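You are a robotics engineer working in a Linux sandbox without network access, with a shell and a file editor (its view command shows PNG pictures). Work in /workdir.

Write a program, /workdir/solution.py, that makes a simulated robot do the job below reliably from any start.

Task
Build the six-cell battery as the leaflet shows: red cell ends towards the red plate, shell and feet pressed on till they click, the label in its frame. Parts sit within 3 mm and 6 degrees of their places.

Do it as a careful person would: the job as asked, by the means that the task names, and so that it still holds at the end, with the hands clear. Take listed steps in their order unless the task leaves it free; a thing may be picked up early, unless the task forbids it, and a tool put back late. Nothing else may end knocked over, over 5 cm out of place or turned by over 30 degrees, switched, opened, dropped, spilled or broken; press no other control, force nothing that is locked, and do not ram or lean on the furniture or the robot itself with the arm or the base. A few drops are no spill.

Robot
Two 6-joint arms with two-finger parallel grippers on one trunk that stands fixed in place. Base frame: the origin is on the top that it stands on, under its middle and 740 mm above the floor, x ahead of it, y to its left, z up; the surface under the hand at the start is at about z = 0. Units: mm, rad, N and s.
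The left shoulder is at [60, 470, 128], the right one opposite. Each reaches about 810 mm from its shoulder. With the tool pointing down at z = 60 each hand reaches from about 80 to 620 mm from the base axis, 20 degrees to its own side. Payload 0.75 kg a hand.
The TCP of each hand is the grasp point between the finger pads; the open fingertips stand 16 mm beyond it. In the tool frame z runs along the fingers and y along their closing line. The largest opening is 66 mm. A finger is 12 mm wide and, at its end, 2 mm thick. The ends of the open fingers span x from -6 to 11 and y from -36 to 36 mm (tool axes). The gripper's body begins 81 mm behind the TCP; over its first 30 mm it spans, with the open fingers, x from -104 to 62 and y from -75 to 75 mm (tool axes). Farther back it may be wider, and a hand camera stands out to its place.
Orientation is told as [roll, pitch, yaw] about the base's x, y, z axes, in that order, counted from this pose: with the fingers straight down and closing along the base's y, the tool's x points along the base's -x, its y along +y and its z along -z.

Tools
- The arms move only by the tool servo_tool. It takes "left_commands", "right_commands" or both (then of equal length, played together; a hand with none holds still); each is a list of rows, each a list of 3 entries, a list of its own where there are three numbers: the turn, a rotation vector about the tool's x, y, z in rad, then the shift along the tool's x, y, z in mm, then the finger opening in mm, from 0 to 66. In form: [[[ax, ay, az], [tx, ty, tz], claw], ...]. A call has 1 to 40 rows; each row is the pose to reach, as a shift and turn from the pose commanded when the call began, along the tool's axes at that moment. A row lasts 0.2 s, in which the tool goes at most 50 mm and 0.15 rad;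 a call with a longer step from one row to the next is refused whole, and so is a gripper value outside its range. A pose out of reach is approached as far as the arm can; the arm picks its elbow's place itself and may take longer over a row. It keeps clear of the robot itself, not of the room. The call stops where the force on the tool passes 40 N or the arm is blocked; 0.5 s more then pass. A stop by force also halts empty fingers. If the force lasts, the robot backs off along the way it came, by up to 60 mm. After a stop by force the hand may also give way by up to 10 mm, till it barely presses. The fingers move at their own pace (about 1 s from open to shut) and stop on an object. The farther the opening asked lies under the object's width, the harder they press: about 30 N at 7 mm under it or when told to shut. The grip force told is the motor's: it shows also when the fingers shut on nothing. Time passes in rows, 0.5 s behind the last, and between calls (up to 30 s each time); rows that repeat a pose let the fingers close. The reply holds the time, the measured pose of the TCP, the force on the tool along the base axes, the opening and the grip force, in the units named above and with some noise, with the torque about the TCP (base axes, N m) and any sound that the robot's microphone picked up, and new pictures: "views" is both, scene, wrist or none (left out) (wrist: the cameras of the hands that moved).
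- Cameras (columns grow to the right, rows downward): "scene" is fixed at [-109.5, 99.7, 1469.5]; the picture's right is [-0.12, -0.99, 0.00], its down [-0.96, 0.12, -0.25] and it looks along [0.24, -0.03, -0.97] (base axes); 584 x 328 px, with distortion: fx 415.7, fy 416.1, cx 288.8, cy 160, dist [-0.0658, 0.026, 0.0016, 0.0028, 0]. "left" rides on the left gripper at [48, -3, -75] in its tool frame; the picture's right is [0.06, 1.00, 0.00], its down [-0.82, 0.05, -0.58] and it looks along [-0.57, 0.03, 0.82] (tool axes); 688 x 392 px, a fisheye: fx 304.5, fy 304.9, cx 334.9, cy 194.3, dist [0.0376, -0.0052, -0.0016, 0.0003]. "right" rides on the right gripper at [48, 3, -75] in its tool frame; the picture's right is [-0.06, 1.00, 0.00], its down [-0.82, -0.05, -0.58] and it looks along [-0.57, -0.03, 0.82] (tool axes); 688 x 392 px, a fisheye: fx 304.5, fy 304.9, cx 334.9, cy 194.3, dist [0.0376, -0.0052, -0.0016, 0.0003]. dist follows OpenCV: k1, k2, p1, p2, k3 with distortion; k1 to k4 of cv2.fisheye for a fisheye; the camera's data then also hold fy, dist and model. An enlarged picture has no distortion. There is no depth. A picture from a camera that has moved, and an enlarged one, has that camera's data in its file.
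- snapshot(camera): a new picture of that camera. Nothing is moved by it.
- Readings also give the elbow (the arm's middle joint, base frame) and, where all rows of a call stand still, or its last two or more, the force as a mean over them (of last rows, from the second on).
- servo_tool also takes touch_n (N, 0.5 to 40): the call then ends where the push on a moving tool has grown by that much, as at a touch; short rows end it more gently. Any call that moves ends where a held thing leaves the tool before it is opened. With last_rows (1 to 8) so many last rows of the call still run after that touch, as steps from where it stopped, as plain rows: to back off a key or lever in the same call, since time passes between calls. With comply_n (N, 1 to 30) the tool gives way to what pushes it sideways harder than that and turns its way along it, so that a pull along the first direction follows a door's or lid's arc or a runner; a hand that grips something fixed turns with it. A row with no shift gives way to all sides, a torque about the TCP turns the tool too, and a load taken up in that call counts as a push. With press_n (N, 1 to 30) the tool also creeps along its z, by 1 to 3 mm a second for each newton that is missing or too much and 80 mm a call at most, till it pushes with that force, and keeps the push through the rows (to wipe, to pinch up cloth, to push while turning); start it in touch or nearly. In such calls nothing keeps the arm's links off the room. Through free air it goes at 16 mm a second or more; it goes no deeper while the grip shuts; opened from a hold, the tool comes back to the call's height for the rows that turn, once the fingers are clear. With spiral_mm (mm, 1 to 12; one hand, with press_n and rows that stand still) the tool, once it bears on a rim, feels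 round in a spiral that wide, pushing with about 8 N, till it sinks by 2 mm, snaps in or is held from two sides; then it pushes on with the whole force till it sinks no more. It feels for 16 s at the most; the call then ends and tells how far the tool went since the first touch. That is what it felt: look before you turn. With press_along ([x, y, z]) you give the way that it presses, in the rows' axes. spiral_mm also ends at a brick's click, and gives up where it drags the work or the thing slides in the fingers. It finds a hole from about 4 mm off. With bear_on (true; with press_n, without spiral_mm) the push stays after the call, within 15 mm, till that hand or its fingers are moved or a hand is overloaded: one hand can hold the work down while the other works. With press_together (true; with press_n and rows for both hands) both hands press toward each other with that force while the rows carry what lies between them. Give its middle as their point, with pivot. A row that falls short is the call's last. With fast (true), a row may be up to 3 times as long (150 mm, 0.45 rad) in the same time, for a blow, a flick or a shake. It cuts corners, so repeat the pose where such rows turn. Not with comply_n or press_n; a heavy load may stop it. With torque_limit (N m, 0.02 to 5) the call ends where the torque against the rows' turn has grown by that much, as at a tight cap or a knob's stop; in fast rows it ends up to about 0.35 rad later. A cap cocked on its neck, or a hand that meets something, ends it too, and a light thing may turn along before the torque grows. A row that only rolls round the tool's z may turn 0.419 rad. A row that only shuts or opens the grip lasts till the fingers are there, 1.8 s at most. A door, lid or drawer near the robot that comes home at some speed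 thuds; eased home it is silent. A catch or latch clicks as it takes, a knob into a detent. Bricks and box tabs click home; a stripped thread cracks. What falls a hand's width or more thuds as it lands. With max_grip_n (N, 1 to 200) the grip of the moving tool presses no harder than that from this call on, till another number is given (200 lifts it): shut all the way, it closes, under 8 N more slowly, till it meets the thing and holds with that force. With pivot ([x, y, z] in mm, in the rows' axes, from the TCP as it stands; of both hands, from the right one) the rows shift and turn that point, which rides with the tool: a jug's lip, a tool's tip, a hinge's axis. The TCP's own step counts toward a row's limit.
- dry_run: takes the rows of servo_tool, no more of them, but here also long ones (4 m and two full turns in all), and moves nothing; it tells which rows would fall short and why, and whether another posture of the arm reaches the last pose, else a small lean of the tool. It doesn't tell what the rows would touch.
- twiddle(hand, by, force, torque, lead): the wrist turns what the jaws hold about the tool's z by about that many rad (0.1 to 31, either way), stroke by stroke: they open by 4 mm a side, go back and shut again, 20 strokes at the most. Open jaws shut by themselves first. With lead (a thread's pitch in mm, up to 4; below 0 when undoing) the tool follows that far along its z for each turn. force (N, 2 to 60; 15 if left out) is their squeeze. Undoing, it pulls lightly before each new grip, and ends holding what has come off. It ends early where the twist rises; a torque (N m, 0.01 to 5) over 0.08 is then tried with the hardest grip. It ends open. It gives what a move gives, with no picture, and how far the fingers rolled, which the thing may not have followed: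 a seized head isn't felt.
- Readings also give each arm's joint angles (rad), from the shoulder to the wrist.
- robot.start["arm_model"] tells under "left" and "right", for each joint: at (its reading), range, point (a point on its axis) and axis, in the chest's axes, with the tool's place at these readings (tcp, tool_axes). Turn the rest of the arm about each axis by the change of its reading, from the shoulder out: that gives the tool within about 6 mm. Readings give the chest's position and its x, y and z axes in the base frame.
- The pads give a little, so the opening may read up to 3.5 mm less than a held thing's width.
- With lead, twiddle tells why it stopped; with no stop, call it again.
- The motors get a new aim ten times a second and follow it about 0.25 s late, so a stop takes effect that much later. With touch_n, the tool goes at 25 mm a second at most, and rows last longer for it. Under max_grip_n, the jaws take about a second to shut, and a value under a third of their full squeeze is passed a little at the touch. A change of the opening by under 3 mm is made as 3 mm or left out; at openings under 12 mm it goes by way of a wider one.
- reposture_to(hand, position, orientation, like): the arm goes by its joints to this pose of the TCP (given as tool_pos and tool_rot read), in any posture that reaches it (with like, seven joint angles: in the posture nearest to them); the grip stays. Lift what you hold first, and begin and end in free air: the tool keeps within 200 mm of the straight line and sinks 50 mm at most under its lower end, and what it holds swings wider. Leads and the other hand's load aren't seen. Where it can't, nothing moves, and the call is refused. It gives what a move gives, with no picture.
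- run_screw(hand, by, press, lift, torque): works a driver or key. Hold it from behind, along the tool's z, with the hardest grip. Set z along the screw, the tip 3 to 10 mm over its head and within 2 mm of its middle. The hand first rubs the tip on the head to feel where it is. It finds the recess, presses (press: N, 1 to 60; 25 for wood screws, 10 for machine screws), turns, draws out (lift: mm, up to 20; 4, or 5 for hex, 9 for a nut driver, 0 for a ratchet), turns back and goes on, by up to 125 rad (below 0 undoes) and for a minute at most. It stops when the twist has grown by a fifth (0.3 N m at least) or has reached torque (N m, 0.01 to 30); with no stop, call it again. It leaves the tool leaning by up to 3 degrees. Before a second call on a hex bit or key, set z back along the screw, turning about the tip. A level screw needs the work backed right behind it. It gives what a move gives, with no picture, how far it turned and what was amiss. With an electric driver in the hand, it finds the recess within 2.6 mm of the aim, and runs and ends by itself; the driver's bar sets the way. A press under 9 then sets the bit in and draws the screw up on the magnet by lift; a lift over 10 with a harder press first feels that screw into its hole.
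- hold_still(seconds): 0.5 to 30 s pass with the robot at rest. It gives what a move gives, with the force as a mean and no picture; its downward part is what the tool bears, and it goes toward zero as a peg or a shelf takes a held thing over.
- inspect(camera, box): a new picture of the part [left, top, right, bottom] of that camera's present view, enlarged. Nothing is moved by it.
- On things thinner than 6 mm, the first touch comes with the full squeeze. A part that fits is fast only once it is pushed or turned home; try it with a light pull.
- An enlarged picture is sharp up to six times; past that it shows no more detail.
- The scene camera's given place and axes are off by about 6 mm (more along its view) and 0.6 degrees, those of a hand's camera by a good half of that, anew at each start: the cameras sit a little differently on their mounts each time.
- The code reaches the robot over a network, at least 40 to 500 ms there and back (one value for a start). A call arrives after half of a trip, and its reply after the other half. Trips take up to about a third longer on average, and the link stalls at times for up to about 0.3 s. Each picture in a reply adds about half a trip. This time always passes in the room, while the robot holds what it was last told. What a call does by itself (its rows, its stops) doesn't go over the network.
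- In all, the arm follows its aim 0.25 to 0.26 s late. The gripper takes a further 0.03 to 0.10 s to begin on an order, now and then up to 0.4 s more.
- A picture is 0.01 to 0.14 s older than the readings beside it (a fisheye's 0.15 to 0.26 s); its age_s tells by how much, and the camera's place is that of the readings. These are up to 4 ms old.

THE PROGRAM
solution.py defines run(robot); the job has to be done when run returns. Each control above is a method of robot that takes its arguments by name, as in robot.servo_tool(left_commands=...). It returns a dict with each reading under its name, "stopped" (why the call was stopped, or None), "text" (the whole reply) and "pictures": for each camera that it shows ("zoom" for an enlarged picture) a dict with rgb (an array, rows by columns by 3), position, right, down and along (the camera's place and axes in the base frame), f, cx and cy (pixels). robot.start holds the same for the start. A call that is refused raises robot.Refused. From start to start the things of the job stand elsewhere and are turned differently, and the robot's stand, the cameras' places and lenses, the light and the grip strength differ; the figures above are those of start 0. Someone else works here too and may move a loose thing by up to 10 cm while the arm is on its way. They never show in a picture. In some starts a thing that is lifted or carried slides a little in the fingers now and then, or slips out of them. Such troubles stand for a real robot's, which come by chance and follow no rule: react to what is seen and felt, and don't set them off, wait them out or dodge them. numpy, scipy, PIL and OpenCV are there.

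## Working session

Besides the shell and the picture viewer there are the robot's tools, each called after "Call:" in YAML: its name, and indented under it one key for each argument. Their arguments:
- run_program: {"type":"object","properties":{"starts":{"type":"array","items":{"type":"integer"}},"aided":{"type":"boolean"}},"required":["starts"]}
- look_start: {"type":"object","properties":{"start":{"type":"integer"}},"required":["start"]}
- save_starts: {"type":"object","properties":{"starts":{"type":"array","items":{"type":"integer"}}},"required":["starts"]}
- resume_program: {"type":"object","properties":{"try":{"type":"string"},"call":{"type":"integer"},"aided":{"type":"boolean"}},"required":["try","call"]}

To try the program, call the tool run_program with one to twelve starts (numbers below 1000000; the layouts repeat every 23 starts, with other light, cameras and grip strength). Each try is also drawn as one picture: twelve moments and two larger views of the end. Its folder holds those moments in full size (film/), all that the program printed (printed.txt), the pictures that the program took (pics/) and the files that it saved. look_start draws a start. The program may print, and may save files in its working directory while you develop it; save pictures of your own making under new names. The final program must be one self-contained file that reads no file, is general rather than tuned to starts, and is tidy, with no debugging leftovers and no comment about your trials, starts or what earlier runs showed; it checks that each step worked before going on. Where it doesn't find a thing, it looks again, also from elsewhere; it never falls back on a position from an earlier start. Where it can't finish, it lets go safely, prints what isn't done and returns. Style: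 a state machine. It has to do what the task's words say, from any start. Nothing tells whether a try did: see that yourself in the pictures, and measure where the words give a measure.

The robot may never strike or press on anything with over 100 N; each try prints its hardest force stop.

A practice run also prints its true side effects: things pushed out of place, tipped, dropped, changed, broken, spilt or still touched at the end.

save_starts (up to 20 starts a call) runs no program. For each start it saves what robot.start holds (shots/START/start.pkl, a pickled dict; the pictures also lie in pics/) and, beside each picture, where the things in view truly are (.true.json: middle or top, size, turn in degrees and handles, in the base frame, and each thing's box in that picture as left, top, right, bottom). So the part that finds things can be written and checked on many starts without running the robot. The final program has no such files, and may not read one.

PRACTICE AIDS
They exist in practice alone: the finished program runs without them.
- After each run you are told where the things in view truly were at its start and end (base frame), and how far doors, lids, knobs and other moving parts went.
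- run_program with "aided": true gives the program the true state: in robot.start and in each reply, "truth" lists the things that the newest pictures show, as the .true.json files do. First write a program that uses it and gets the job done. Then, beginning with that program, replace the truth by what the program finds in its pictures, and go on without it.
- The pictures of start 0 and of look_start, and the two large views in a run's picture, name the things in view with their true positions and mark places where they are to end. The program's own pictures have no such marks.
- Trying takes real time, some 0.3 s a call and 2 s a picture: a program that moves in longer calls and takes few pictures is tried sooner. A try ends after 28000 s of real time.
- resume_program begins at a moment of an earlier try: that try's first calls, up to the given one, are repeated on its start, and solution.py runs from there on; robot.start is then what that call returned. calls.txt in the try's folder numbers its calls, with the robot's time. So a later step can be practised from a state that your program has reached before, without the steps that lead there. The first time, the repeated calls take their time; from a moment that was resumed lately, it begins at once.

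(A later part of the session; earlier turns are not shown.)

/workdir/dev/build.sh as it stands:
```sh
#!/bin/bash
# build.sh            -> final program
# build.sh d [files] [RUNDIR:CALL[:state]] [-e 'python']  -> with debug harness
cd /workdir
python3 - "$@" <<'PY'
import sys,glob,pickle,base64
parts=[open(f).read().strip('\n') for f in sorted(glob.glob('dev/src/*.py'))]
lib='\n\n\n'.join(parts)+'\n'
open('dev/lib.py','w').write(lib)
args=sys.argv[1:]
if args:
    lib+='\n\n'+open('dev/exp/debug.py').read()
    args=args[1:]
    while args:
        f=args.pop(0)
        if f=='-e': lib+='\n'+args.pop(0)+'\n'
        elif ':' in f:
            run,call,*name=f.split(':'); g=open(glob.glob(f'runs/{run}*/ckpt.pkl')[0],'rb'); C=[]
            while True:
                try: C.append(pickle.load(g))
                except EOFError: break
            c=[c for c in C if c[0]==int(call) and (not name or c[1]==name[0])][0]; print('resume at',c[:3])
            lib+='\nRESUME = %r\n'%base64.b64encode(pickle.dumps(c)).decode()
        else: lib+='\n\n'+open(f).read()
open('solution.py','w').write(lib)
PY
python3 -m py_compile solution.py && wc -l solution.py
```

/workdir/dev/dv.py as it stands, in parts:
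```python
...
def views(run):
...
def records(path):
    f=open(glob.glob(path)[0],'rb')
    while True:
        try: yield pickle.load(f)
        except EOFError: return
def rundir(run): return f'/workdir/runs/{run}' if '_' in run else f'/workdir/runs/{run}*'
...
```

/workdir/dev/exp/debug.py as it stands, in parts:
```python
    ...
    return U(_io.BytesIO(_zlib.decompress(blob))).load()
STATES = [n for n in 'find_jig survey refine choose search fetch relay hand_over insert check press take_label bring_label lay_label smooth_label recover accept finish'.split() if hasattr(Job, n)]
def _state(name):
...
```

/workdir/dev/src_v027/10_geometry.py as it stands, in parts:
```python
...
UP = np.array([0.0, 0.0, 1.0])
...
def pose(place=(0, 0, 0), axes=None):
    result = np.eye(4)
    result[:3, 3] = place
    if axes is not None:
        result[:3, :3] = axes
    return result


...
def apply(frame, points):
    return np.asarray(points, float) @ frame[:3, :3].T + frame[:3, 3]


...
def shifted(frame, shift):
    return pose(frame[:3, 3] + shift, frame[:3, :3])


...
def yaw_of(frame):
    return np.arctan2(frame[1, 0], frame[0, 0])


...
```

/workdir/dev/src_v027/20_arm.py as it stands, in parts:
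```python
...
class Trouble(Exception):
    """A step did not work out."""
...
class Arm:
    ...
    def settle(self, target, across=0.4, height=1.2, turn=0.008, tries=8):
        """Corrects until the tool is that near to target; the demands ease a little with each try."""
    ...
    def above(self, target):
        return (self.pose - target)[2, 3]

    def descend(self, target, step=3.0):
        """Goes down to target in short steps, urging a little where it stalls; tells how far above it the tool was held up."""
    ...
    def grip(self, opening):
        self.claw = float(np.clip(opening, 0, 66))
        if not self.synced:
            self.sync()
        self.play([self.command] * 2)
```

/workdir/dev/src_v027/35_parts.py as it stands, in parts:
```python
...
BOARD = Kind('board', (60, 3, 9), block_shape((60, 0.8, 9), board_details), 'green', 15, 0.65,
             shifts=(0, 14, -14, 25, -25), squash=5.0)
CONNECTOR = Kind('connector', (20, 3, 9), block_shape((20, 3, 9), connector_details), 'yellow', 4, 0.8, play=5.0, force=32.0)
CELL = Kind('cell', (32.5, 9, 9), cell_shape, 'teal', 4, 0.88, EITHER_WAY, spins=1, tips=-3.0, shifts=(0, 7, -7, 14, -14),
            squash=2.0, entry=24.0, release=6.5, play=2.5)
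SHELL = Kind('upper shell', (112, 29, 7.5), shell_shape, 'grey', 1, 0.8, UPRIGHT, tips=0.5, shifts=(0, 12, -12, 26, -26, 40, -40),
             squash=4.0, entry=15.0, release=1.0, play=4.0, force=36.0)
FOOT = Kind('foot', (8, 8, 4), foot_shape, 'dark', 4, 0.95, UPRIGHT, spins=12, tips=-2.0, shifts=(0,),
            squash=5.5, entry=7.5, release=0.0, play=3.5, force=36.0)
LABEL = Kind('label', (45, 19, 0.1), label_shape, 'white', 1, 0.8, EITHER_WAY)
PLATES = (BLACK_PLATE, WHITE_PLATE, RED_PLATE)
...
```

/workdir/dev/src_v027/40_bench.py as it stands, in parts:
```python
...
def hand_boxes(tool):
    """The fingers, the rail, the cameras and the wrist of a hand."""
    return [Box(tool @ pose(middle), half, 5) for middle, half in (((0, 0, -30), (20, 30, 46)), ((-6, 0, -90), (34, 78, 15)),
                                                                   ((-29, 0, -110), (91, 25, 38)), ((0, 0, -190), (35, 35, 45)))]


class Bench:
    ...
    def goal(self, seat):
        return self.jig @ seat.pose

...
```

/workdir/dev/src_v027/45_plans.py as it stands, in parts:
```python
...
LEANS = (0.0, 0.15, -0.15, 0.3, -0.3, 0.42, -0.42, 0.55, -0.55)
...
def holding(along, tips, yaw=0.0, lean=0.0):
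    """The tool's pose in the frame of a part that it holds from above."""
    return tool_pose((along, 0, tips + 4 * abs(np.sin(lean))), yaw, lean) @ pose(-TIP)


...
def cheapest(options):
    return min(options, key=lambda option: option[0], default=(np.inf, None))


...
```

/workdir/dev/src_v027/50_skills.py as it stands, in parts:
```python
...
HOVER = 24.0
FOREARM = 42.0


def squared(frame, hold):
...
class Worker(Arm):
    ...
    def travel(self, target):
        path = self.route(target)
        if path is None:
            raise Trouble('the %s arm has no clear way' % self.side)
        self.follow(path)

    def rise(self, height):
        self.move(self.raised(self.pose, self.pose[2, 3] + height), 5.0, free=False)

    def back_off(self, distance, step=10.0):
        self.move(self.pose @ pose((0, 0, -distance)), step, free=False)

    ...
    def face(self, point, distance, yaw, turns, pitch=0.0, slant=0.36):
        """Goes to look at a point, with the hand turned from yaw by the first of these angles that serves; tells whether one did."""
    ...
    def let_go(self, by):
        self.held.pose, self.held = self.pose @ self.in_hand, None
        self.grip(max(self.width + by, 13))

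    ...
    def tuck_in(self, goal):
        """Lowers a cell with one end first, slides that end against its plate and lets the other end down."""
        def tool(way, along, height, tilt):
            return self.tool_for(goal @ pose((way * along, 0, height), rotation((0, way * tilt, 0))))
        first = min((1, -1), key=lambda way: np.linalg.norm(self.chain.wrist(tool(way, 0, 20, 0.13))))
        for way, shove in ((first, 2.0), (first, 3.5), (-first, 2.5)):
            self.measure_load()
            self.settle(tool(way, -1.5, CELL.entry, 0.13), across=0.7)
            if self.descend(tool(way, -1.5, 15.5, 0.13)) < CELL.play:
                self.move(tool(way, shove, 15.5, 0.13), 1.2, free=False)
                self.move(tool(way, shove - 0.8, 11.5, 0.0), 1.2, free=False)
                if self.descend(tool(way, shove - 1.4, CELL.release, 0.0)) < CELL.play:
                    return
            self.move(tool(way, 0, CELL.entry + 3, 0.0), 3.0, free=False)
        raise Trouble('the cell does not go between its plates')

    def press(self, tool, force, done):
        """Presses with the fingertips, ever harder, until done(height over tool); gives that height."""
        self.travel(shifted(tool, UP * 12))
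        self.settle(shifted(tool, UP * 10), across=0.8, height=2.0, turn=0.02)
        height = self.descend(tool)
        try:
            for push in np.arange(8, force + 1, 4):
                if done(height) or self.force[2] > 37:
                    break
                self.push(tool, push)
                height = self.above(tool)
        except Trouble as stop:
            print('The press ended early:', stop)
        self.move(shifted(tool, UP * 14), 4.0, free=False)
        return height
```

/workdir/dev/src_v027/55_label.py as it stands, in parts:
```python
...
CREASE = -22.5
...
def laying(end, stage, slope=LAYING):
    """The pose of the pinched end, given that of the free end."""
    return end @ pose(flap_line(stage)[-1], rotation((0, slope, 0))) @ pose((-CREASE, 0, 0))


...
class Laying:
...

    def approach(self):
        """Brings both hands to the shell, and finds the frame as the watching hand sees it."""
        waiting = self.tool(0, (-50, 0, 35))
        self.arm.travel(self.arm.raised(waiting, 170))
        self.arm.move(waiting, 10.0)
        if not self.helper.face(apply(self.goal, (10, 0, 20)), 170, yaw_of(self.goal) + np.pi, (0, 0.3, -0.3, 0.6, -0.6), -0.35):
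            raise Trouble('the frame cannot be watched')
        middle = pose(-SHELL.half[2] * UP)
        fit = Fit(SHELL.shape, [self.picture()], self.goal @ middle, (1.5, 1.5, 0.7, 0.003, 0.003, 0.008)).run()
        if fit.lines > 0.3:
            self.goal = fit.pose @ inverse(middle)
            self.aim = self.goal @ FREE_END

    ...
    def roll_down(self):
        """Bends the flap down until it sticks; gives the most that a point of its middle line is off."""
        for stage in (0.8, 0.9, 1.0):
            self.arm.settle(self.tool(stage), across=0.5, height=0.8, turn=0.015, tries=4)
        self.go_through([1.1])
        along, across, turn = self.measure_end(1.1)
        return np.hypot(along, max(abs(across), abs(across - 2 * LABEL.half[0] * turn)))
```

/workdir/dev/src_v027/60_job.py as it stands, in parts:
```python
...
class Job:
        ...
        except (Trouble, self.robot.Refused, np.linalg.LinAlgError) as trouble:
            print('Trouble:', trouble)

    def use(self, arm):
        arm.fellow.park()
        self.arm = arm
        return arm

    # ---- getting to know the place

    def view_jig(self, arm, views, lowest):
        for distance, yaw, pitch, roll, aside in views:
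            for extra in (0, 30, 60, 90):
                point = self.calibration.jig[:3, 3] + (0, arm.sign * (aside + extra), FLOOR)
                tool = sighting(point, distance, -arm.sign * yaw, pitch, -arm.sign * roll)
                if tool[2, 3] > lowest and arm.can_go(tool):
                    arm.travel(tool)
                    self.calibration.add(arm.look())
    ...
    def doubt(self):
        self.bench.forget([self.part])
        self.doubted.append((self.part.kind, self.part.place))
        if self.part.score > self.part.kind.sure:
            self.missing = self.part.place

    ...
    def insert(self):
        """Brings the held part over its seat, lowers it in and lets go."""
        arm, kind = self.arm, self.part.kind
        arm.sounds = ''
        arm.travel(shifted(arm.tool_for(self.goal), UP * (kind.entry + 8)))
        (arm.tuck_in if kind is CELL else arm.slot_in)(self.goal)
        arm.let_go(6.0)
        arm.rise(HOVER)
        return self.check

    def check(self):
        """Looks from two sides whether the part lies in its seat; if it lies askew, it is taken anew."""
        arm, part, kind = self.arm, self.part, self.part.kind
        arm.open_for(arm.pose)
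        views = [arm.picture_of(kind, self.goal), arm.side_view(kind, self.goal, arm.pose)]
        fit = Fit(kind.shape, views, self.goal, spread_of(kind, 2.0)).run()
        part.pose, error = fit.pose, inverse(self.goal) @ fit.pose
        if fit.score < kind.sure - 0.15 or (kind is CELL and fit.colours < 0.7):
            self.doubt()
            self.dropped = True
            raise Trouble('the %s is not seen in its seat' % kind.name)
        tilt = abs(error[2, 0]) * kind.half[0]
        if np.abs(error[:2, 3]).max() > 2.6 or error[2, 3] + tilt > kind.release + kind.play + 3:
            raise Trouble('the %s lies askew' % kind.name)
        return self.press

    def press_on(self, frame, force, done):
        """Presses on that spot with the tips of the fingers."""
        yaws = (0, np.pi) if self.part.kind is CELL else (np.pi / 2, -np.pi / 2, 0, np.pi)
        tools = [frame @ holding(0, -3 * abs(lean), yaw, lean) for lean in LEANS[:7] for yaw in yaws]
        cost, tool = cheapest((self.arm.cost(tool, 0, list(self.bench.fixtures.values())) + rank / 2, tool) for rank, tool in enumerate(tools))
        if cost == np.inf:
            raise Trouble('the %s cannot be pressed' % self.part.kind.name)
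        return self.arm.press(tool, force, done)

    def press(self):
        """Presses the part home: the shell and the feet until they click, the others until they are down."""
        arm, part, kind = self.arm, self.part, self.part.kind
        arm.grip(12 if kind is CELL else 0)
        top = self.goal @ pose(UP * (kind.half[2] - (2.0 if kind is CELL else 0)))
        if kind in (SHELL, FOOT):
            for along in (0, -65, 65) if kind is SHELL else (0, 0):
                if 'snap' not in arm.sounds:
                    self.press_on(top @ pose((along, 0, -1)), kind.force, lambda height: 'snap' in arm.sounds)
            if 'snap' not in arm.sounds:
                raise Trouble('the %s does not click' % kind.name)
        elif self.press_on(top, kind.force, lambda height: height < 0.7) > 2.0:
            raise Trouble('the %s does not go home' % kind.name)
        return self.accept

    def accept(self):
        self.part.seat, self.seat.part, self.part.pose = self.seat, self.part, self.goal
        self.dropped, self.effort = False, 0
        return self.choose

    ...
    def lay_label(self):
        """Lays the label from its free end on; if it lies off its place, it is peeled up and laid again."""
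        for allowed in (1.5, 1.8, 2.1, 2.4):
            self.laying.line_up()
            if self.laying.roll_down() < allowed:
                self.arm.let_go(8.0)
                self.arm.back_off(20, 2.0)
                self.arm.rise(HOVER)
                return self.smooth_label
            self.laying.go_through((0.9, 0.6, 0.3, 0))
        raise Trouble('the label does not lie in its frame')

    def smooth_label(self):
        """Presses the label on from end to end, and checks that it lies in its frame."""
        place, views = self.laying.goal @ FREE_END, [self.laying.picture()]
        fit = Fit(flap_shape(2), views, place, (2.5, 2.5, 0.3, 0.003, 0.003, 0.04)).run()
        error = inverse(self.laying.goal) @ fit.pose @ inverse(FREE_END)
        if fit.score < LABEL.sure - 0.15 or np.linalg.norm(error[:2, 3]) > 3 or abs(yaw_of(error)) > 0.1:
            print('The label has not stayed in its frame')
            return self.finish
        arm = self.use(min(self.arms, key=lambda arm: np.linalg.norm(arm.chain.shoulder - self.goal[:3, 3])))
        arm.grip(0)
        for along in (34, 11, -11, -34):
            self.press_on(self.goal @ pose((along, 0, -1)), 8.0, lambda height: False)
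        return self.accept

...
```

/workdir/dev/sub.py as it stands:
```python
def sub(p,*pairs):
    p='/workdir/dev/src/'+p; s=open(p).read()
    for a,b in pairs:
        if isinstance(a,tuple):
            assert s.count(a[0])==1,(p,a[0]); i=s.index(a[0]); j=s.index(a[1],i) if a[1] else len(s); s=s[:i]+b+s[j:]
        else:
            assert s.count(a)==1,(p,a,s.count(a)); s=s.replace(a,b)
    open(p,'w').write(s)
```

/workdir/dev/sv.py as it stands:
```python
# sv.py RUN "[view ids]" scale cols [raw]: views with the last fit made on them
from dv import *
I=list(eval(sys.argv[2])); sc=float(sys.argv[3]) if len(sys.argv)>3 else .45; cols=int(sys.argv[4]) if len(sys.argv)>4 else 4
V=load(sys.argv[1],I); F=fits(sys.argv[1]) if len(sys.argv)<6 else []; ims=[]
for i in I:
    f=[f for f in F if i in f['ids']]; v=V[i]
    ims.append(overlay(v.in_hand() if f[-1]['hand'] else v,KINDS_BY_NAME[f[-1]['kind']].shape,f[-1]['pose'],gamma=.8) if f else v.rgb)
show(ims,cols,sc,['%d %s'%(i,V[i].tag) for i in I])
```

```bash
cd /workdir/dev; cat > /tmp/e.py <<'E'
import sys; sys.path.insert(0,'/workdir/dev')
from sub import sub
sub('50_skills.py',
(('''    def press(self, tool, force, done):''',None),
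'''    def bear_on(self, spot, force, done=lambda height: False, yaws=(np.pi / 2, -np.pi / 2, 0, np.pi)):
        """Presses on a spot with the fingertips, ever harder, until done(height over it); gives that height."""
        boxes = list(self.bench.fixtures.values()) + hand_boxes(self.fellow.pose)
        tools = [spot @ holding(0, -3 * abs(lean), yaw, lean) for lean in LEANS[:7] for yaw in yaws]
        cost, tool = cheapest((self.cost(tool, 0, boxes) + rank / 2, tool) for rank, tool in enumerate(tools))
        if cost == np.inf:
            raise Trouble('the %s arm cannot press there' % self.side)
        self.travel(shifted(tool, UP * 12))
        self.settle(shifted(tool, UP * 10), across=0.8, height=2.0, turn=0.02)
        height = self.descend(tool)
        try:
            for push in np.arange(8, force + 1, 4):
                if done(height) or self.force[2] > 37:
                    break
                self.push(tool, push)
                height = self.above(tool)
        except Trouble as stop:
            print('The press ended early:', stop)
        return height

    def press(self, *how):
        height = self.bear_on(*how)
        self.rise(14)
        return height
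'''),
('''                if self.descend(tool(way, shove - 1.4, CELL.release, 0.0)) < CELL.play:''','''                if self.descend(tool(way, shove - 1.4, CELL.release, 0.0)) < CELL.play + 2:'''))
sub('55_label.py',
('''    def approach(self):''','''    def watch(self):
        if not self.helper.face(apply(self.goal, (10, 0, 20)), 170, yaw_of(self.goal) + np.pi, (0, 0.3, -0.3, 0.6, -0.6), -0.35):
            raise Trouble('the frame cannot be watched')

    def approach(self):'''),
('''        if not self.helper.face(apply(self.goal, (10, 0, 20)), 170, yaw_of(self.goal) + np.pi, (0, 0.3, -0.3, 0.6, -0.6), -0.35):
            raise Trouble('the frame cannot be watched')
        middle''','''        self.watch()
        middle'''),
('''        return np.hypot(along, max(abs(across), abs(across - 2 * LABEL.half[0] * turn)))''',
'''        return np.hypot(along, max(abs(across), abs(across - 2 * LABEL.half[0] * turn)))

    def release(self):
        """The watching hand pins the flap down, while the other draws its finger off the glue."""
        self.helper.grip(0)
        self.helper.bear_on(self.goal @ pose((-CREASE, 0, -1.5)), 8.0)
        self.arm.let_go(8.0)
        self.arm.back_off(20, 2.0)
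        self.arm.rise(HOVER)
        self.helper.rise(14)
        self.watch()'''))
sub('60_job.py',
('''    # ---- getting to know the place
''','''    def use_nearest(self):
        return self.use(min(self.arms, key=lambda arm: np.linalg.norm(arm.chain.shoulder - self.goal[:3, 3])))

    # ---- getting to know the place
'''),
('''        if fit.score < kind.sure - 0.15 or (kind is CELL and fit.colours < 0.7):
            self.doubt()
''','''        if fit.score < kind.sure - 0.15 or (kind is CELL and fit.colours < 0.7):
            if kind in PLATES + (BOARD, CONNECTOR):
                return self.feel
            self.doubt()
'''),
(('''    def press_on(self, frame, force, done):''','''    def accept(self):'''),
'''    def feel(self):
        """Feels for the top of a part that is hard to see in its seat."""
        kind = self.part.kind
        self.arm.grip(0)
        if self.arm.press(self.goal @ pose(UP * (kind.half[2] - 4.5)), 0) < 2:
            self.doubt()
            self.dropped = True
            raise Trouble('the %s is not in its seat' % kind.name)
        return self.press

    def press(self):
        """Presses the part home: the shell and the feet until they click, the others until they are down."""
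        kind, sounds = self.part.kind, self.arm.sounds
        top = self.goal @ pose(UP * kind.half[2])
        if kind in (SHELL, FOOT):
            arm = self.use_nearest()
            arm.sounds = sounds
            arm.grip(0)
            for along in (0, -65, 65) if kind is SHELL else (0, 0):
                if 'snap' not in arm.sounds:
                    arm.press(top @ pose((along, 0, -1)), kind.force, lambda height: 'snap' in arm.sounds)
            if 'snap' not in arm.sounds:
                raise Trouble('the %s does not click' % kind.name)
            return self.accept
        self.arm.grip(12 if kind is CELL else 0)
        how = (top @ pose(-2 * UP), kind.force, is_down, (0, np.pi)) if kind is CELL else (top, kind.force, is_down)
        if self.arm.press(*how) > 2.0:
            raise Trouble('the %s does not go home' % kind.name)
        return self.accept

'''),
('''                self.arm.let_go(8.0)
                self.arm.back_off(20, 2.0)
                self.arm.rise(HOVER)
                return self.smooth_label
''','''                self.laying.release()
                return self.smooth_label
'''),
(('''        if fit.score < LABEL.sure - 0.15 or np.linalg.norm(error[:2, 3]) > 3''','''        return self.accept

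    # ---- mishaps'''),
'''        if fit.score < LABEL.sure - 0.1:
            self.arm.held = self.part
            self.arm.grip(0)
            raise Trouble('the label has not stayed on the shell')
        if np.linalg.norm(error[:2, 3]) > 3 or abs(yaw_of(error)) > 0.1:
            print('The label sticks beside its place')
            return self.finish
        arm = self.use_nearest()
        arm.grip(0)
        for along in (34, 11, -11, -34):
            arm.press(self.goal @ pose((along, 0, -1)), 8.0)
'''))
E
python3 /tmp/e.py; grep -n "def press" -B3 -A24 src/60_job.py | head -50
```

```text
273-            raise Trouble('the %s is not in its seat' % kind.name)
274-        return self.press
275-
276:    def press(self):
277-        """Presses the part home: the shell and the feet until they click, the others until they are down."""
278-        kind, sounds = self.part.kind, self.arm.sounds
279-        top = self.goal @ pose(UP * kind.half[2])
280-        if kind in (SHELL, FOOT):
281-            arm = self.use_nearest()
282-            arm.sounds = sounds
283-            arm.grip(0)
284-            for along in (0, -65, 65) if kind is SHELL else (0, 0):
285-                if 'snap' not in arm.sounds:
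286-                    arm.press(top @ pose((along, 0, -1)), kind.force, lambda height: 'snap' in arm.sounds)
287-            if 'snap' not in arm.sounds:
288-                raise Trouble('the %s does not click' % kind.name)
289-            return self.accept
290-        self.arm.grip(12 if kind is CELL else 0)
291-        how = (top @ pose(-2 * UP), kind.force, is_down, (0, np.pi)) if kind is CELL else (top, kind.force, is_down)
292-        if self.arm.press(*how) > 2.0:
293-            raise Trouble('the %s does not go home' % kind.name)
294-        return self.accept
295-
296-    def accept(self):
297-        self.part.seat, self.seat.part, self.part.pose = self.seat, self.part, self.goal
298-        self.dropped, self.effort = False, 0
299-        return self.choose
300-
```

```bash
cd /workdir/dev; cat > /tmp/e.py <<'E'
import sys; sys.path.insert(0,'/workdir/dev')
from sub import sub
sub('60_job.py',
(('''    def press(self):''','''    def accept(self):'''),
'''    def press(self):
        """Presses the part down; a cell with a finger on either side of its crest."""
        kind = self.part.kind
        opening, lower, yaws = (12, 2.0, ALONG) if kind is CELL else (0, 0.0, ACROSS + ALONG)
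        self.arm.grip(opening)
        if self.arm.press(self.goal @ pose(UP * (kind.half[2] - lower)), kind.force, lambda height: height < 0.7, yaws) > 2.0:
            raise Trouble('the %s does not go home' % kind.name)
        return self.accept

    def click(self):
        """Presses the shell or a foot on until it is heard to click."""
        kind = self.part.kind
        for along in (0, -65, 65) if kind is SHELL else (0, 0):
            if not self.has_clicked():
                self.use_nearest().grip(0)
                self.arm.press(self.goal @ pose((along, 0, kind.half[2] - 1)), kind.force, lambda height: self.has_clicked())
        if not self.has_clicked():
            raise Trouble('the %s does not click' % kind.name)
        return self.accept

    def has_clicked(self):
        return any('snap' in arm.sounds for arm in self.arms)

'''),
('''        arm.sounds = ''
''','''        arm.sounds = arm.fellow.sounds = ''
'''),
('''            raise Trouble('the %s lies askew' % kind.name)
        return self.press''','''            raise Trouble('the %s lies askew' % kind.name)
        return self.click if kind in (SHELL, FOOT) else self.press'''))
sub('50_skills.py',('yaws=(np.pi / 2, -np.pi / 2, 0, np.pi)):','yaws=ACROSS + ALONG):'),
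('FOREARM = 42.0\n','FOREARM = 42.0\nALONG, ACROSS = (0, np.pi), (np.pi / 2, -np.pi / 2)\n'))
E
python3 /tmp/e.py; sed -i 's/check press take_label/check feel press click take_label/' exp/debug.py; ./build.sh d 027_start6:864
```

```text
resume at (864, 'lay_label', 144)
2286 solution.py
```

Call:
resume_program:
  try: "027_start6"
  call: 864
  aided: true

```text
start 6: the program ran to its end; ended at 1836 s after 97 calls; force stops 0; side effects: none; picture: runs/028_start6/film.png
truly, at the start (base frame, mm): round cell middle [172.0, -87.0, 9.0], turned 138.0 degrees; round cell middle [133.0, -6.0, 9.0], turned -138.0 degrees; round cell middle [352.0, 369.0, 12.0], turned 116.0 degrees; round cell middle [464.0, 322.0, 9.0], turned 59.0 degrees; round cell middle [-16.0, 122.0, 9.0], turned 127.0 degrees; round cell middle [159.0, 73.0, 9.0], turned 76.0 degrees; black contact plate middle [387.0, 201.0, 15.0], turned -87.0 degrees; white contact plate middle [382.0, 301.0, 15.0], turned -87.0 degrees; white contact plate middle [390.0, 151.0, 15.0], turned -87.0 degrees; red contact plate middle [384.0, 251.0, 15.0], turned -87.0 degrees; green protection board middle [474.0, -472.0, 3.0], turned -104.0 degrees; yellow connector middle [147.0, -257.0, 9.0], turned 173.0 degrees; rating label middle [375.0, -129.0, 75.0], turned -95.0 degrees; upper shell middle [453.0, -356.0, 16.0], turned 178.0 degrees; rubber foot middle [120.0, -349.0, 4.0], turned -172.0 degrees; rubber foot middle [363.0, -254.0, 4.0], turned 7.0 degrees
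truly, at the end (base frame, mm): round cell middle [282.0, -171.0, 19.0], turned -89.0 degrees; round cell middle [260.0, -171.0, 19.0], turned -90.0 degrees; round cell middle [260.0, -29.0, 19.0], turned -90.0 degrees; round cell middle [282.0, -101.0, 19.0], turned -90.0 degrees; black contact plate middle [271.0, 5.0, 19.0], turned -90.0 degrees; white contact plate middle [271.0, -65.0, 19.0], turned 89.0 degrees; white contact plate middle [271.0, -135.0, 19.0], turned 90.0 degrees; red contact plate middle [271.0, -206.0, 19.0], turned 90.0 degrees; green protection board middle [297.0, -70.0, 19.0], turned -90.0 degrees; rating label middle [277.0, -100.0, 32.0], turned 0.0 degrees; upper shell middle [275.0, -100.0, 26.0], turned -90.0 degrees; rubber foot middle [275.0, -190.0, 36.0], turned -173.0 degrees; rubber foot middle [275.0, -10.0, 36.0], turned 33.0 degrees; parts board middle [338.0, -430.0, 6.0], turned -92.0 degrees; parts board middle [314.0, 223.0, 7.0], turned -87.0 degrees; label feeder middle [413.0, -132.0, 38.0], turned -95.0 degrees
The battery is built
calls 961 t 1835.8 cpu 4
```

```bash
cd /workdir; cat runs/028_start6/log.txt | cut -c1-150; cd dev; python3 - <<'E'
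from dv import *
for r in ('028_start6','027_start17','026_start9'):
    L=[(d['id'],t) for d in records(rundir(r)+'/views.pkl') for t in d['truth'] if t['name'] in('rating label','upper shell')]
    print(r,L[-2:])
E
python3 sv.py 028_start6 "[146,147]" 0.8 2 raw
```

```text
#864 t0 cpu1 lay_label label [0. 0.5]
    settle r [-1. -1.1 -1. -0.3 0.3 0.3] #876
    flap measure_end v144 1.23 (0.75 1.00) [-2.5 2. 0. 0.1 -1.9 0.2]
    settle r [0.1 -0.1 -0.8 -0.1 0.2 -0.1] #879
    flap measure_end v145 1.26 (0.76 1.00) [-0.4 -0. 0.1 0. -1.9 0. ]
    settle r [-1.6 -0.7 -0.9 -0.1 -0. 0.5] #884
    settle r [0.6 0.1 -0.2 -0.2 0.3 -0.4] #888
    settle r [-0.2 -0.4 0.8 -0.1 -0. 0.1] #890
    flap measure_end v146 1.25 (0.75 0.99) [-0.8 -0.6 0.1 -0.1 0.9 0.1]
    grip l 0 -> 0.0
    settle l [-0.4 -0.1 1.1 -0. -0. 0.1] #896
    descend [0.6 -2.1 2.7] F [-1.4 2.7 4.1] #902
    push 8 [0.6 -1.9 2.5] F [-2.3 3.1 6.7] #903
    grip r 13 -> 13.0
#910 t1741 cpu2 smooth_label label [0. 0.5]
    flap smooth_label v147 1.25 (0.77 1.00) [-0.1 -0.8 0.4 0. 0.1 -0.2]
    grip r 0 -> 0.0
    settle r [-0.4 -0.7 1.7 0.4 0.5 0.2] #914
    descend [0.3 0.8 0.7] F [-3.2 -7.2 9.7] #922
    push 8 [0.2 0.7 0.8] F [0.2 -0.4 12.9] #923
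    settle r [-0.5 0.6 -0.2 0.2 0.1 0.3] #926
    descend [-0.2 1.5 0.9] F [1.5 0.4 14. ] #932
    push 8 [-0.5 1. 1. ] F [-0.1 0.3 12.5] #933
    settle r [-0.1 -0.1 -0.9 -0.1 0.2 -0. ] #937
    descend [0.6 1.5 1.1] F [-0.8 -3. 14.1] #944
    push 8 [0.6 1.3 1. ] F [2.6 4.2 17. ] #945
    settle r [0.4 -0.3 -1.2 -0. 0.1 0.1] #948
    descend [-0.5 0.9 1.1] F [0.7 -0.1 12.1] #955
    push 8 [-0.8 0.4 1.1] F [0.2 1.9 9.6] #956
#957 t1821 cpu3 finish 
    grip r 8.0 -> 8.1
028_start6 [(147, {'name': 'rating label', 'centre': [276.0, -100.0, 32.0], 'size': [38.0, 90.0, 0.0], 'yaw': 0.0, 'tilt': 0, 'foot_top_z': [32.0, 32.0]}), (147, {'name': 'upper shell', 'centre': [275.0, -100.0, 26.0], 'size': [224.0, 58.0, 20.0], 'yaw': -90.0, 'tilt': 0, 'foot_top_z': [16.0, 36.0]})]
027_start17 [(147, {'name': 'rating label', 'centre': [275.0, 0.0, 32.0], 'size': [38.0, 90.0, 0.0], 'yaw': 0.0, 'tilt': 0, 'foot_top_z': [32.0, 32.0]}), (147, {'name': 'upper shell', 'centre': [275.0, 0.0, 26.0], 'size': [224.0, 58.0, 20.0], 'yaw': 90.0, 'tilt': 0, 'foot_top_z': [16.0, 36.0]})]
026_start9 [(142, {'name': 'rating label', 'centre': [275.0, -101.0, 32.0], 'size': [38.0, 90.0, 0.0], 'yaw': 0.0, 'tilt': 0, 'foot_top_z': [32.0, 32.0]}), (142, {'name': 'upper shell', 'centre': [275.0, -100.0, 26.0], 'size': [224.0, 58.0, 20.0], 'yaw': 90.0, 'tilt': 0, 'foot_top_z': [16.0, 36.0]})]
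```

View /workdir/runs/028_start6/film.png

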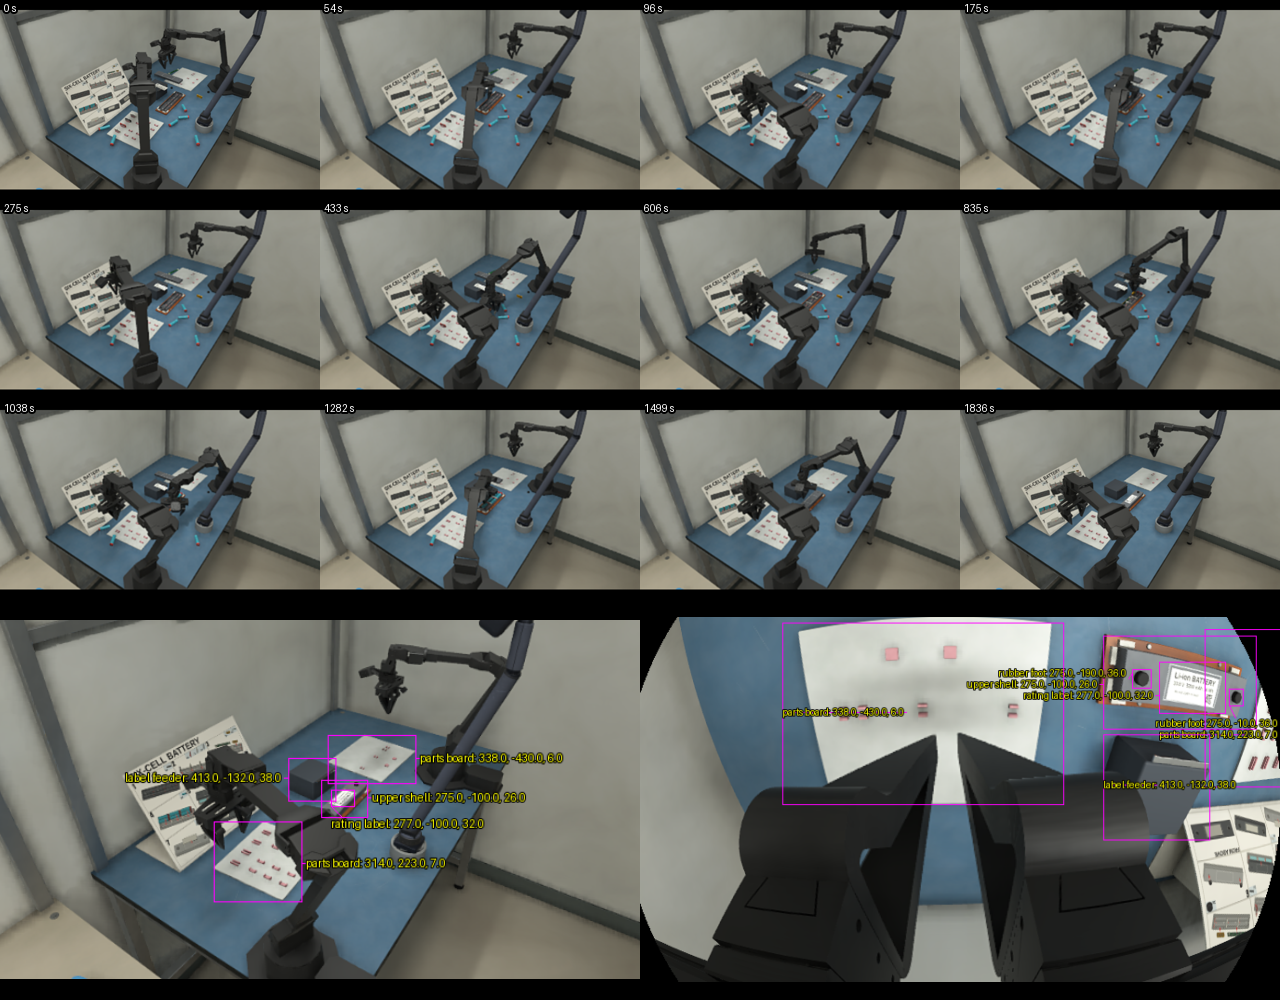

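```bash
cd /workdir/dev; ./build.sh d
```

```text
2284 solution.py
```

Call:
run_program:
  starts: [25,26,27,28]
  aided: true

```text
start 25: the program ran to its end; ended at 1728 s after 907 calls; force stops 0; side effects: none; picture: runs/029_start25/film.png
truly, at the start (base frame, mm): round cell middle [248.0, 187.0, 15.0], turned 170.0 degrees; round cell middle [276.0, 474.0, 9.0], turned -63.0 degrees; round cell middle [-8.0, 231.0, 9.0], turned -133.0 degrees; round cell middle [319.0, 449.0, 12.0], turned -119.0 degrees; round cell middle [368.0, 76.0, 9.0], turned 67.0 degrees; round cell middle [38.0, 162.0, 9.0], turned -16.0 degrees; black contact plate middle [373.0, 270.0, 15.0], turned -94.0 degrees; white contact plate middle [381.0, 370.0, 15.0], turned -94.0 degrees; white contact plate middle [369.0, 220.0, 15.0], turned -94.0 degrees; red contact plate middle [377.0, 320.0, 15.0], turned -94.0 degrees; green protection board middle [128.0, 54.0, 9.0], turned -172.0 degrees; yellow connector middle [224.0, -284.0, 15.0], turned 65.0 degrees; rating label middle [435.0, -16.0, 75.0], turned -83.0 degrees; upper shell middle [491.0, -204.0, 14.0], turned 173.0 degrees; rubber foot middle [161.0, -242.0, 4.0], turned -47.0 degrees; rubber foot middle [388.0, -370.0, 10.0], turned -77.0 degrees
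truly, at the end (base frame, mm): round cell middle [282.0, 1.0, 19.0], turned -90.0 degrees; round cell middle [282.0, -71.0, 19.0], turned -90.0 degrees; round cell middle [259.0, -71.0, 19.0], turned -90.0 degrees; green protection board middle [296.0, 30.0, 19.0], turned -90.0 degrees; rating label middle [275.0, -1.0, 32.0], turned 0.0 degrees; upper shell middle [275.0, 0.0, 26.0], turned -90.0 degrees; rubber foot middle [275.0, 90.0, 36.0], turned -45.0 degrees; rubber foot middle [275.0, -90.0, 36.0], turned -45.0 degrees; parts board middle [329.0, -318.0, 6.0], turned -101.0 degrees; parts board middle [303.0, 301.0, 7.0], turned -94.0 degrees; leaflet middle [556.0, 383.0, 133.0], turned -88.0 degrees
The battery is built
calls 907 t 1728.0 cpu 86

start 26: the program ran to its end; ended at 1308 s after 655 calls; force stops 0; side effects: none; picture: runs/029_start26/film.png
truly, at the start (base frame, mm): round cell middle [153.0, -24.0, 9.0], turned -9.0 degrees; round cell middle [433.0, 48.0, 9.0], turned 94.0 degrees; round cell middle [296.0, 96.0, 9.0], turned 12.0 degrees; round cell middle [67.0, 334.0, 9.0], turned 44.0 degrees; round cell middle [104.0, 94.0, 9.0], turned 4.0 degrees; round cell middle [131.0, 220.0, 9.0], turned -138.0 degrees; black contact plate middle [395.0, 268.0, 15.0], turned -78.0 degrees; white contact plate middle [374.0, 366.0, 15.0], turned -78.0 degrees; white contact plate middle [405.0, 219.0, 15.0], turned -78.0 degrees; red contact plate middle [384.0, 317.0, 15.0], turned -78.0 degrees; green protection board middle [281.0, -527.0, 13.0], turned -126.0 degrees; yellow connector middle [189.0, -162.0, 9.0], turned 71.0 degrees; rating label middle [413.0, -74.0, 75.0], turned -105.0 degrees; upper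 shell middle [409.0, -318.0, 16.0], turned -100.0 degrees; rubber foot middle [295.0, -238.0, 10.0], turned -91.0 degrees; rubber foot middle [250.0, -287.0, 10.0], turned 81.0 degrees
truly, at the end (base frame, mm): round cell middle [283.0, -119.0, 19.0], turned -90.0 degrees; round cell middle [260.0, -120.0, 19.0], turned -90.0 degrees; round cell middle [283.0, -49.0, 19.0], turned -90.0 degrees; round cell middle [67.0, 334.0, 9.0], turned 44.0 degrees; round cell middle [104.0, 94.0, 9.0], turned 4.0 degrees; round cell middle [260.0, -50.0, 19.0], turned -90.0 degrees; black contact plate middle [271.0, 56.0, 19.0], turned -90.0 degrees; white contact plate middle [271.0, -15.0, 19.0], turned -90.0 degrees; white contact plate middle [271.0, -85.0, 19.0], turned -89.0 degrees; red contact plate middle [271.0, -155.0, 19.0], turned 90.0 degrees; green protection board middle [297.0, -20.0, 19.0], turned -90.0 degrees; yellow connector middle [298.0, -119.0, 20.0], turned 90.0 degrees; rating label middle [413.0, -74.0, 75.0], turned -105.0 degrees; upper shell middle [409.0, -318.0, 16.0], turned -100.0 degrees; rubber foot middle [295.0, -238.0, 10.0], turned -91.0 degrees; rubber foot middle [250.0, -287.0, 10.0], turned 81.0 degrees
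Trouble: the left arm fell short
Trouble: the left arm fell short
Trouble: the left arm fell short
Trouble: the left arm fell short
Trouble: the left arm fell short
Trouble: the left arm fell short
Trouble: the left arm fell short
Trouble: the left arm fell short
Trouble: the left arm fell short
Trouble: the left arm fell short
Trouble: the left arm fell short
Trouble: the left arm fell short
Trouble: the left arm fell short
Trouble: the left arm fell short
Trouble: the left arm fell short
Not done: the cell of step 4
Not done: the cell of step 4
Not done: the upper shell of step 5
Not done: the foot of step 6
Not done: the foot of step 6
Not done: the label of step 7
calls 655 t 1308.0 cpu 147

start 27: the program ran to its end; ended at 2422 s after 1248 calls; force stops 0; side effects: none; picture: runs/029_start27/film.png
truly, at the start (base frame, mm): round cell middle [360.0, 475.0, 9.0], turned 8.0 degrees; round cell middle [437.0, 416.0, 9.0], turned -53.0 degrees; round cell middle [264.0, 416.0, 14.0], turned -108.0 degrees; round cell middle [179.0, 172.0, 15.0], turned -177.0 degrees; round cell middle [350.0, 161.0, 14.0], turned 82.0 degrees; round cell middle [114.0, 12.0, 9.0], turned 111.0 degrees; black contact plate middle [369.0, 264.0, 15.0], turned -90.0 degrees; white contact plate middle [370.0, 364.0, 15.0], turned -90.0 degrees; white contact plate middle [369.0, 214.0, 15.0], turned -90.0 degrees; red contact plate middle [369.0, 314.0, 15.0], turned -90.0 degrees; green protection board middle [208.0, -288.0, 9.0], turned 78.0 degrees; yellow connector middle [338.0, -417.0, 15.0], turned -164.0 degrees; rating label middle [413.0, 6.0, 75.0], turned -97.0 degrees; upper shell middle [471.0, -244.0, 16.0], turned -96.0 degrees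; rubber foot middle [405.0, -231.0, 10.0], turned -79.0 degrees; rubber foot middle [138.0, -53.0, 4.0], turned -11.0 degrees
truly, at the end (base frame, mm): round cell middle [281.0, 69.0, 19.0], turned -90.0 degrees; round cell middle [259.0, -1.0, 19.0], turned -90.0 degrees; round cell middle [259.0, 69.0, 19.0], turned -90.0 degrees; round cell middle [281.0, -1.0, 19.0], turned -90.0 degrees; round cell middle [260.0, -71.0, 19.0], turned -90.0 degrees; round cell middle [281.0, -71.0, 19.0], turned -90.0 degrees; black contact plate middle [270.0, 105.0, 19.0], turned -90.0 degrees; white contact plate middle [270.0, 34.0, 19.0], turned -90.0 degrees; white contact plate middle [270.0, -36.0, 19.0], turned -90.0 degrees; red contact plate middle [270.0, -106.0, 19.0], turned 90.0 degrees; green protection board middle [296.0, 30.0, 19.0], turned 90.0 degrees; yellow connector middle [297.0, -71.0, 21.0], turned -90.0 degrees; rating label middle [413.0, 6.0, 75.0], turned -97.0 degrees; upper shell middle [471.0, -244.0, 16.0], turned -96.0 degrees; rubber foot middle [405.0, -231.0, 10.0], turned -79.0 degrees; rubber foot middle [138.0, -53.0, 4.0], turned -11.0 degrees
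Trouble: the cell does not go home
Trouble: the fingers missed the cell
Trouble: the fingers missed the cell
Trouble: the fingers missed the cell
Trouble: the fingers missed the cell
Trouble: the fingers missed the cell
Trouble: a pose is out of reach of the right arm
Trouble: no cell is found
Trouble: no cell is found
Trouble: no cell is found
Trouble: no cell is found
Trouble: the cell is not seen in the hand
Trouble: no cell is found
Not done: the cell of step 4
Not done: the upper shell of step 5
Not done: the foot of step 6
Not done: the foot of step 6
Not done: the label of step 7
calls 1248 t 2421.5 cpu 162

start 28: the program ran to its end; ended at 2123 s after 864 calls; force stops 0; side effects: none; picture: runs/029_start28/film.png
truly, at the start (base frame, mm): round cell middle [391.0, 330.0, 9.0], turned 52.0 degrees; round cell middle [109.0, 151.0, 9.0], turned 163.0 degrees; round cell middle [224.0, 225.0, 15.0], turned -23.0 degrees; round cell middle [288.0, 360.0, 9.0], turned -33.0 degrees; round cell middle [374.0, -52.0, 9.0], turned 116.0 degrees; round cell middle [460.0, 198.0, 9.0], turned 48.0 degrees; black contact plate middle [370.0, 131.0, 15.0], turned -95.0 degrees; white contact plate middle [379.0, 231.0, 15.0], turned -95.0 degrees; white contact plate middle [366.0, 82.0, 15.0], turned -95.0 degrees; red contact plate middle [375.0, 181.0, 15.0], turned -95.0 degrees; green protection board middle [213.0, -330.0, 12.0], turned -31.0 degrees; yellow connector middle [344.0, -308.0, 15.0], turned 154.0 degrees; rating label middle [467.0, -143.0, 75.0], turned -87.0 degrees; upper shell middle [438.0, -421.0, 16.0], turned 65.0 degrees; rubber foot middle [393.0, -185.0, 4.0], turned -38.0 degrees; rubber foot middle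 [193.0, -590.0, 4.0], turned 37.0 degrees
truly, at the end (base frame, mm): round cell middle [259.0, -171.0, 19.0], turned -90.0 degrees; round cell middle [259.0, -101.0, 19.0], turned -89.0 degrees; round cell middle [281.0, -171.0, 19.0], turned -90.0 degrees; white contact plate middle [271.0, -136.0, 19.0], turned 90.0 degrees; green protection board middle [296.0, -71.0, 19.0], turned 90.0 degrees; yellow connector middle [297.0, -170.0, 20.0], turned -90.0 degrees; rating label middle [274.0, -100.0, 32.0], turned 0.0 degrees; upper shell middle [275.0, -100.0, 26.0], turned 90.0 degrees; rubber foot middle [275.0, -10.0, 36.0], turned -4.0 degrees; rubber foot middle [275.0, -190.0, 36.0], turned 154.0 degrees; parts board middle [364.0, -395.0, 6.0], turned -102.0 degrees; parts board middle [301.0, 163.0, 7.0], turned -95.0 degrees; lower shell middle [275.0, -100.0, 15.0], turned -90.0 degrees; leaflet middle [584.0, 200.0, 133.0], turned -90.0 degrees; label feeder middle [505.0, -141.0, 38.0], turned -87.0 degrees
The battery is built
calls 864 t 2122.5 cpu 82
```

```bash
cd /workdir/dev; python3 rep.py 029 2>&1 | cut -c1-200 | awk '!s[substr($0,index($0,"cell"))]++ || !/fell short/' | head -70
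```

```text
== 029_start25 #903 t1713 cpu85 finish 
   {'search': 2, 'relay': 1} ['[275. -2. 0.] -90.69 views [15, 14] fingers [2, 2] med 0.17 rms 0.38']
   retries 2 #201 insert white plate [35. -4.]
   low: approach upper shell -0.03
   label: ['1.21[-0.5 0.5 0.4 -0. 0.1 -0.2]'] lays 5
   off: ['connector70 [-0.2  0.   1. ] yaw 0 tilt 3', 'cell70 [-2. -1.  0.] yaw 0 tilt 11']
== 029_start26 #654 t1300 cpu147 finish cell [-70. 7.]
   {'search': 1, 'relay': 1, 'recover': 15} ['[278.2 -49.2 0. ] -89.76 views [14, 15] fingers [2, 2] med 0.18 rms 0.52']
   245 #538 fetch cell [-70. 7.] 'the left arm fell short') <- fetch travel follow
   low: check black plate -0.07
   label: [] lays 0
   off: ['connector70 [0.8 1.  1. ] yaw 0 tilt 4', 'cell unseen', 'cell unseen', 'upper shell unseen', 'foot unseen', 'foot unseen', 'label unseen']
== 029_start27 #1247 t2417 cpu161 finish cell [-70. -15
   {'search': 9, 'relay': 1, 'recover': 13} ['[272.4 3.2 0. ] -89.98 views [15, 15] fingers [2, 2] med 0.17 rms 0.30']
   300 #635 press cell [-70. -15.] 'the cell does not go home') <- press
   313 #651 fetch cell [-70. -15.] 'the fingers missed the cell') <- fetch take
   329 #668 fetch cell [-70. -15.] 'the fingers missed the cell') <- fetch take
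   345 #693 fetch cell [-70. -15.] 'the fingers missed the cell') <- fetch take
   361 #718 fetch cell [-70. -15.] 'the fingers missed the cell') <- fetch take
   377 #747 fetch cell [-70. -15.] 'the fingers missed the cell') <- fetch take
   392 #789 insert cell [-70. -15.] 'a pose is out of reach of the right arm') <- insert tuck_in settle move line
   396 #793 search cell [-70. -15.] 'no cell is found') <- search
   399 #873 search cell [-70. -15.] 'no cell is found') <- search
   402 #947 search cell [-70. -15.] 'no cell is found') <- search
   405 #1021 search cell [-70. -15.] 'no cell is found') <- search
   426 #1149 insert cell [-70. -15.] 'the cell is not seen in the hand') <- insert tuck_in measure_load
   430 #1168 search cell [-70. -15.] 'no cell is found') <- search
   low: locate cell -0.84, fetch cell -0.05, measure_load cell -0.34
   label: [] lays 0
   off: ['board-30 [-1.2  0.   0. ] yaw 0 tilt 11', 'connector70 [-0.2 -1.   2. ] yaw 0 tilt 6', 'upper shell unseen', 'foot unseen', 'foot unseen', 'label unseen']
== 029_start28 #860 t2106 cpu82 finish 
   {'search': 1, 'relay': 2} ['[270.6 -96.7 0. ] -89.16 views [13, 15] fingers [2, 2] med 0.17 rms 0.41']
   low: measure_load foot -0.13, approach upper shell -0.02
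   label: ['1.19[0.3 1. 0.4 -0. 0.1 -0.1]'] lays 3
   off: ['black plate-105 [-2.  0.  0.] yaw 0 tilt 0', 'white plate-35 [-2.  0.  0.] yaw -1 tilt 0', 'white plate35 [-2. -1.  0.] yaw 0 tilt 0', 'board-30 [-2.2 -1.   0. ] yaw 0 tilt 0', 'cell70 [-2. 
```

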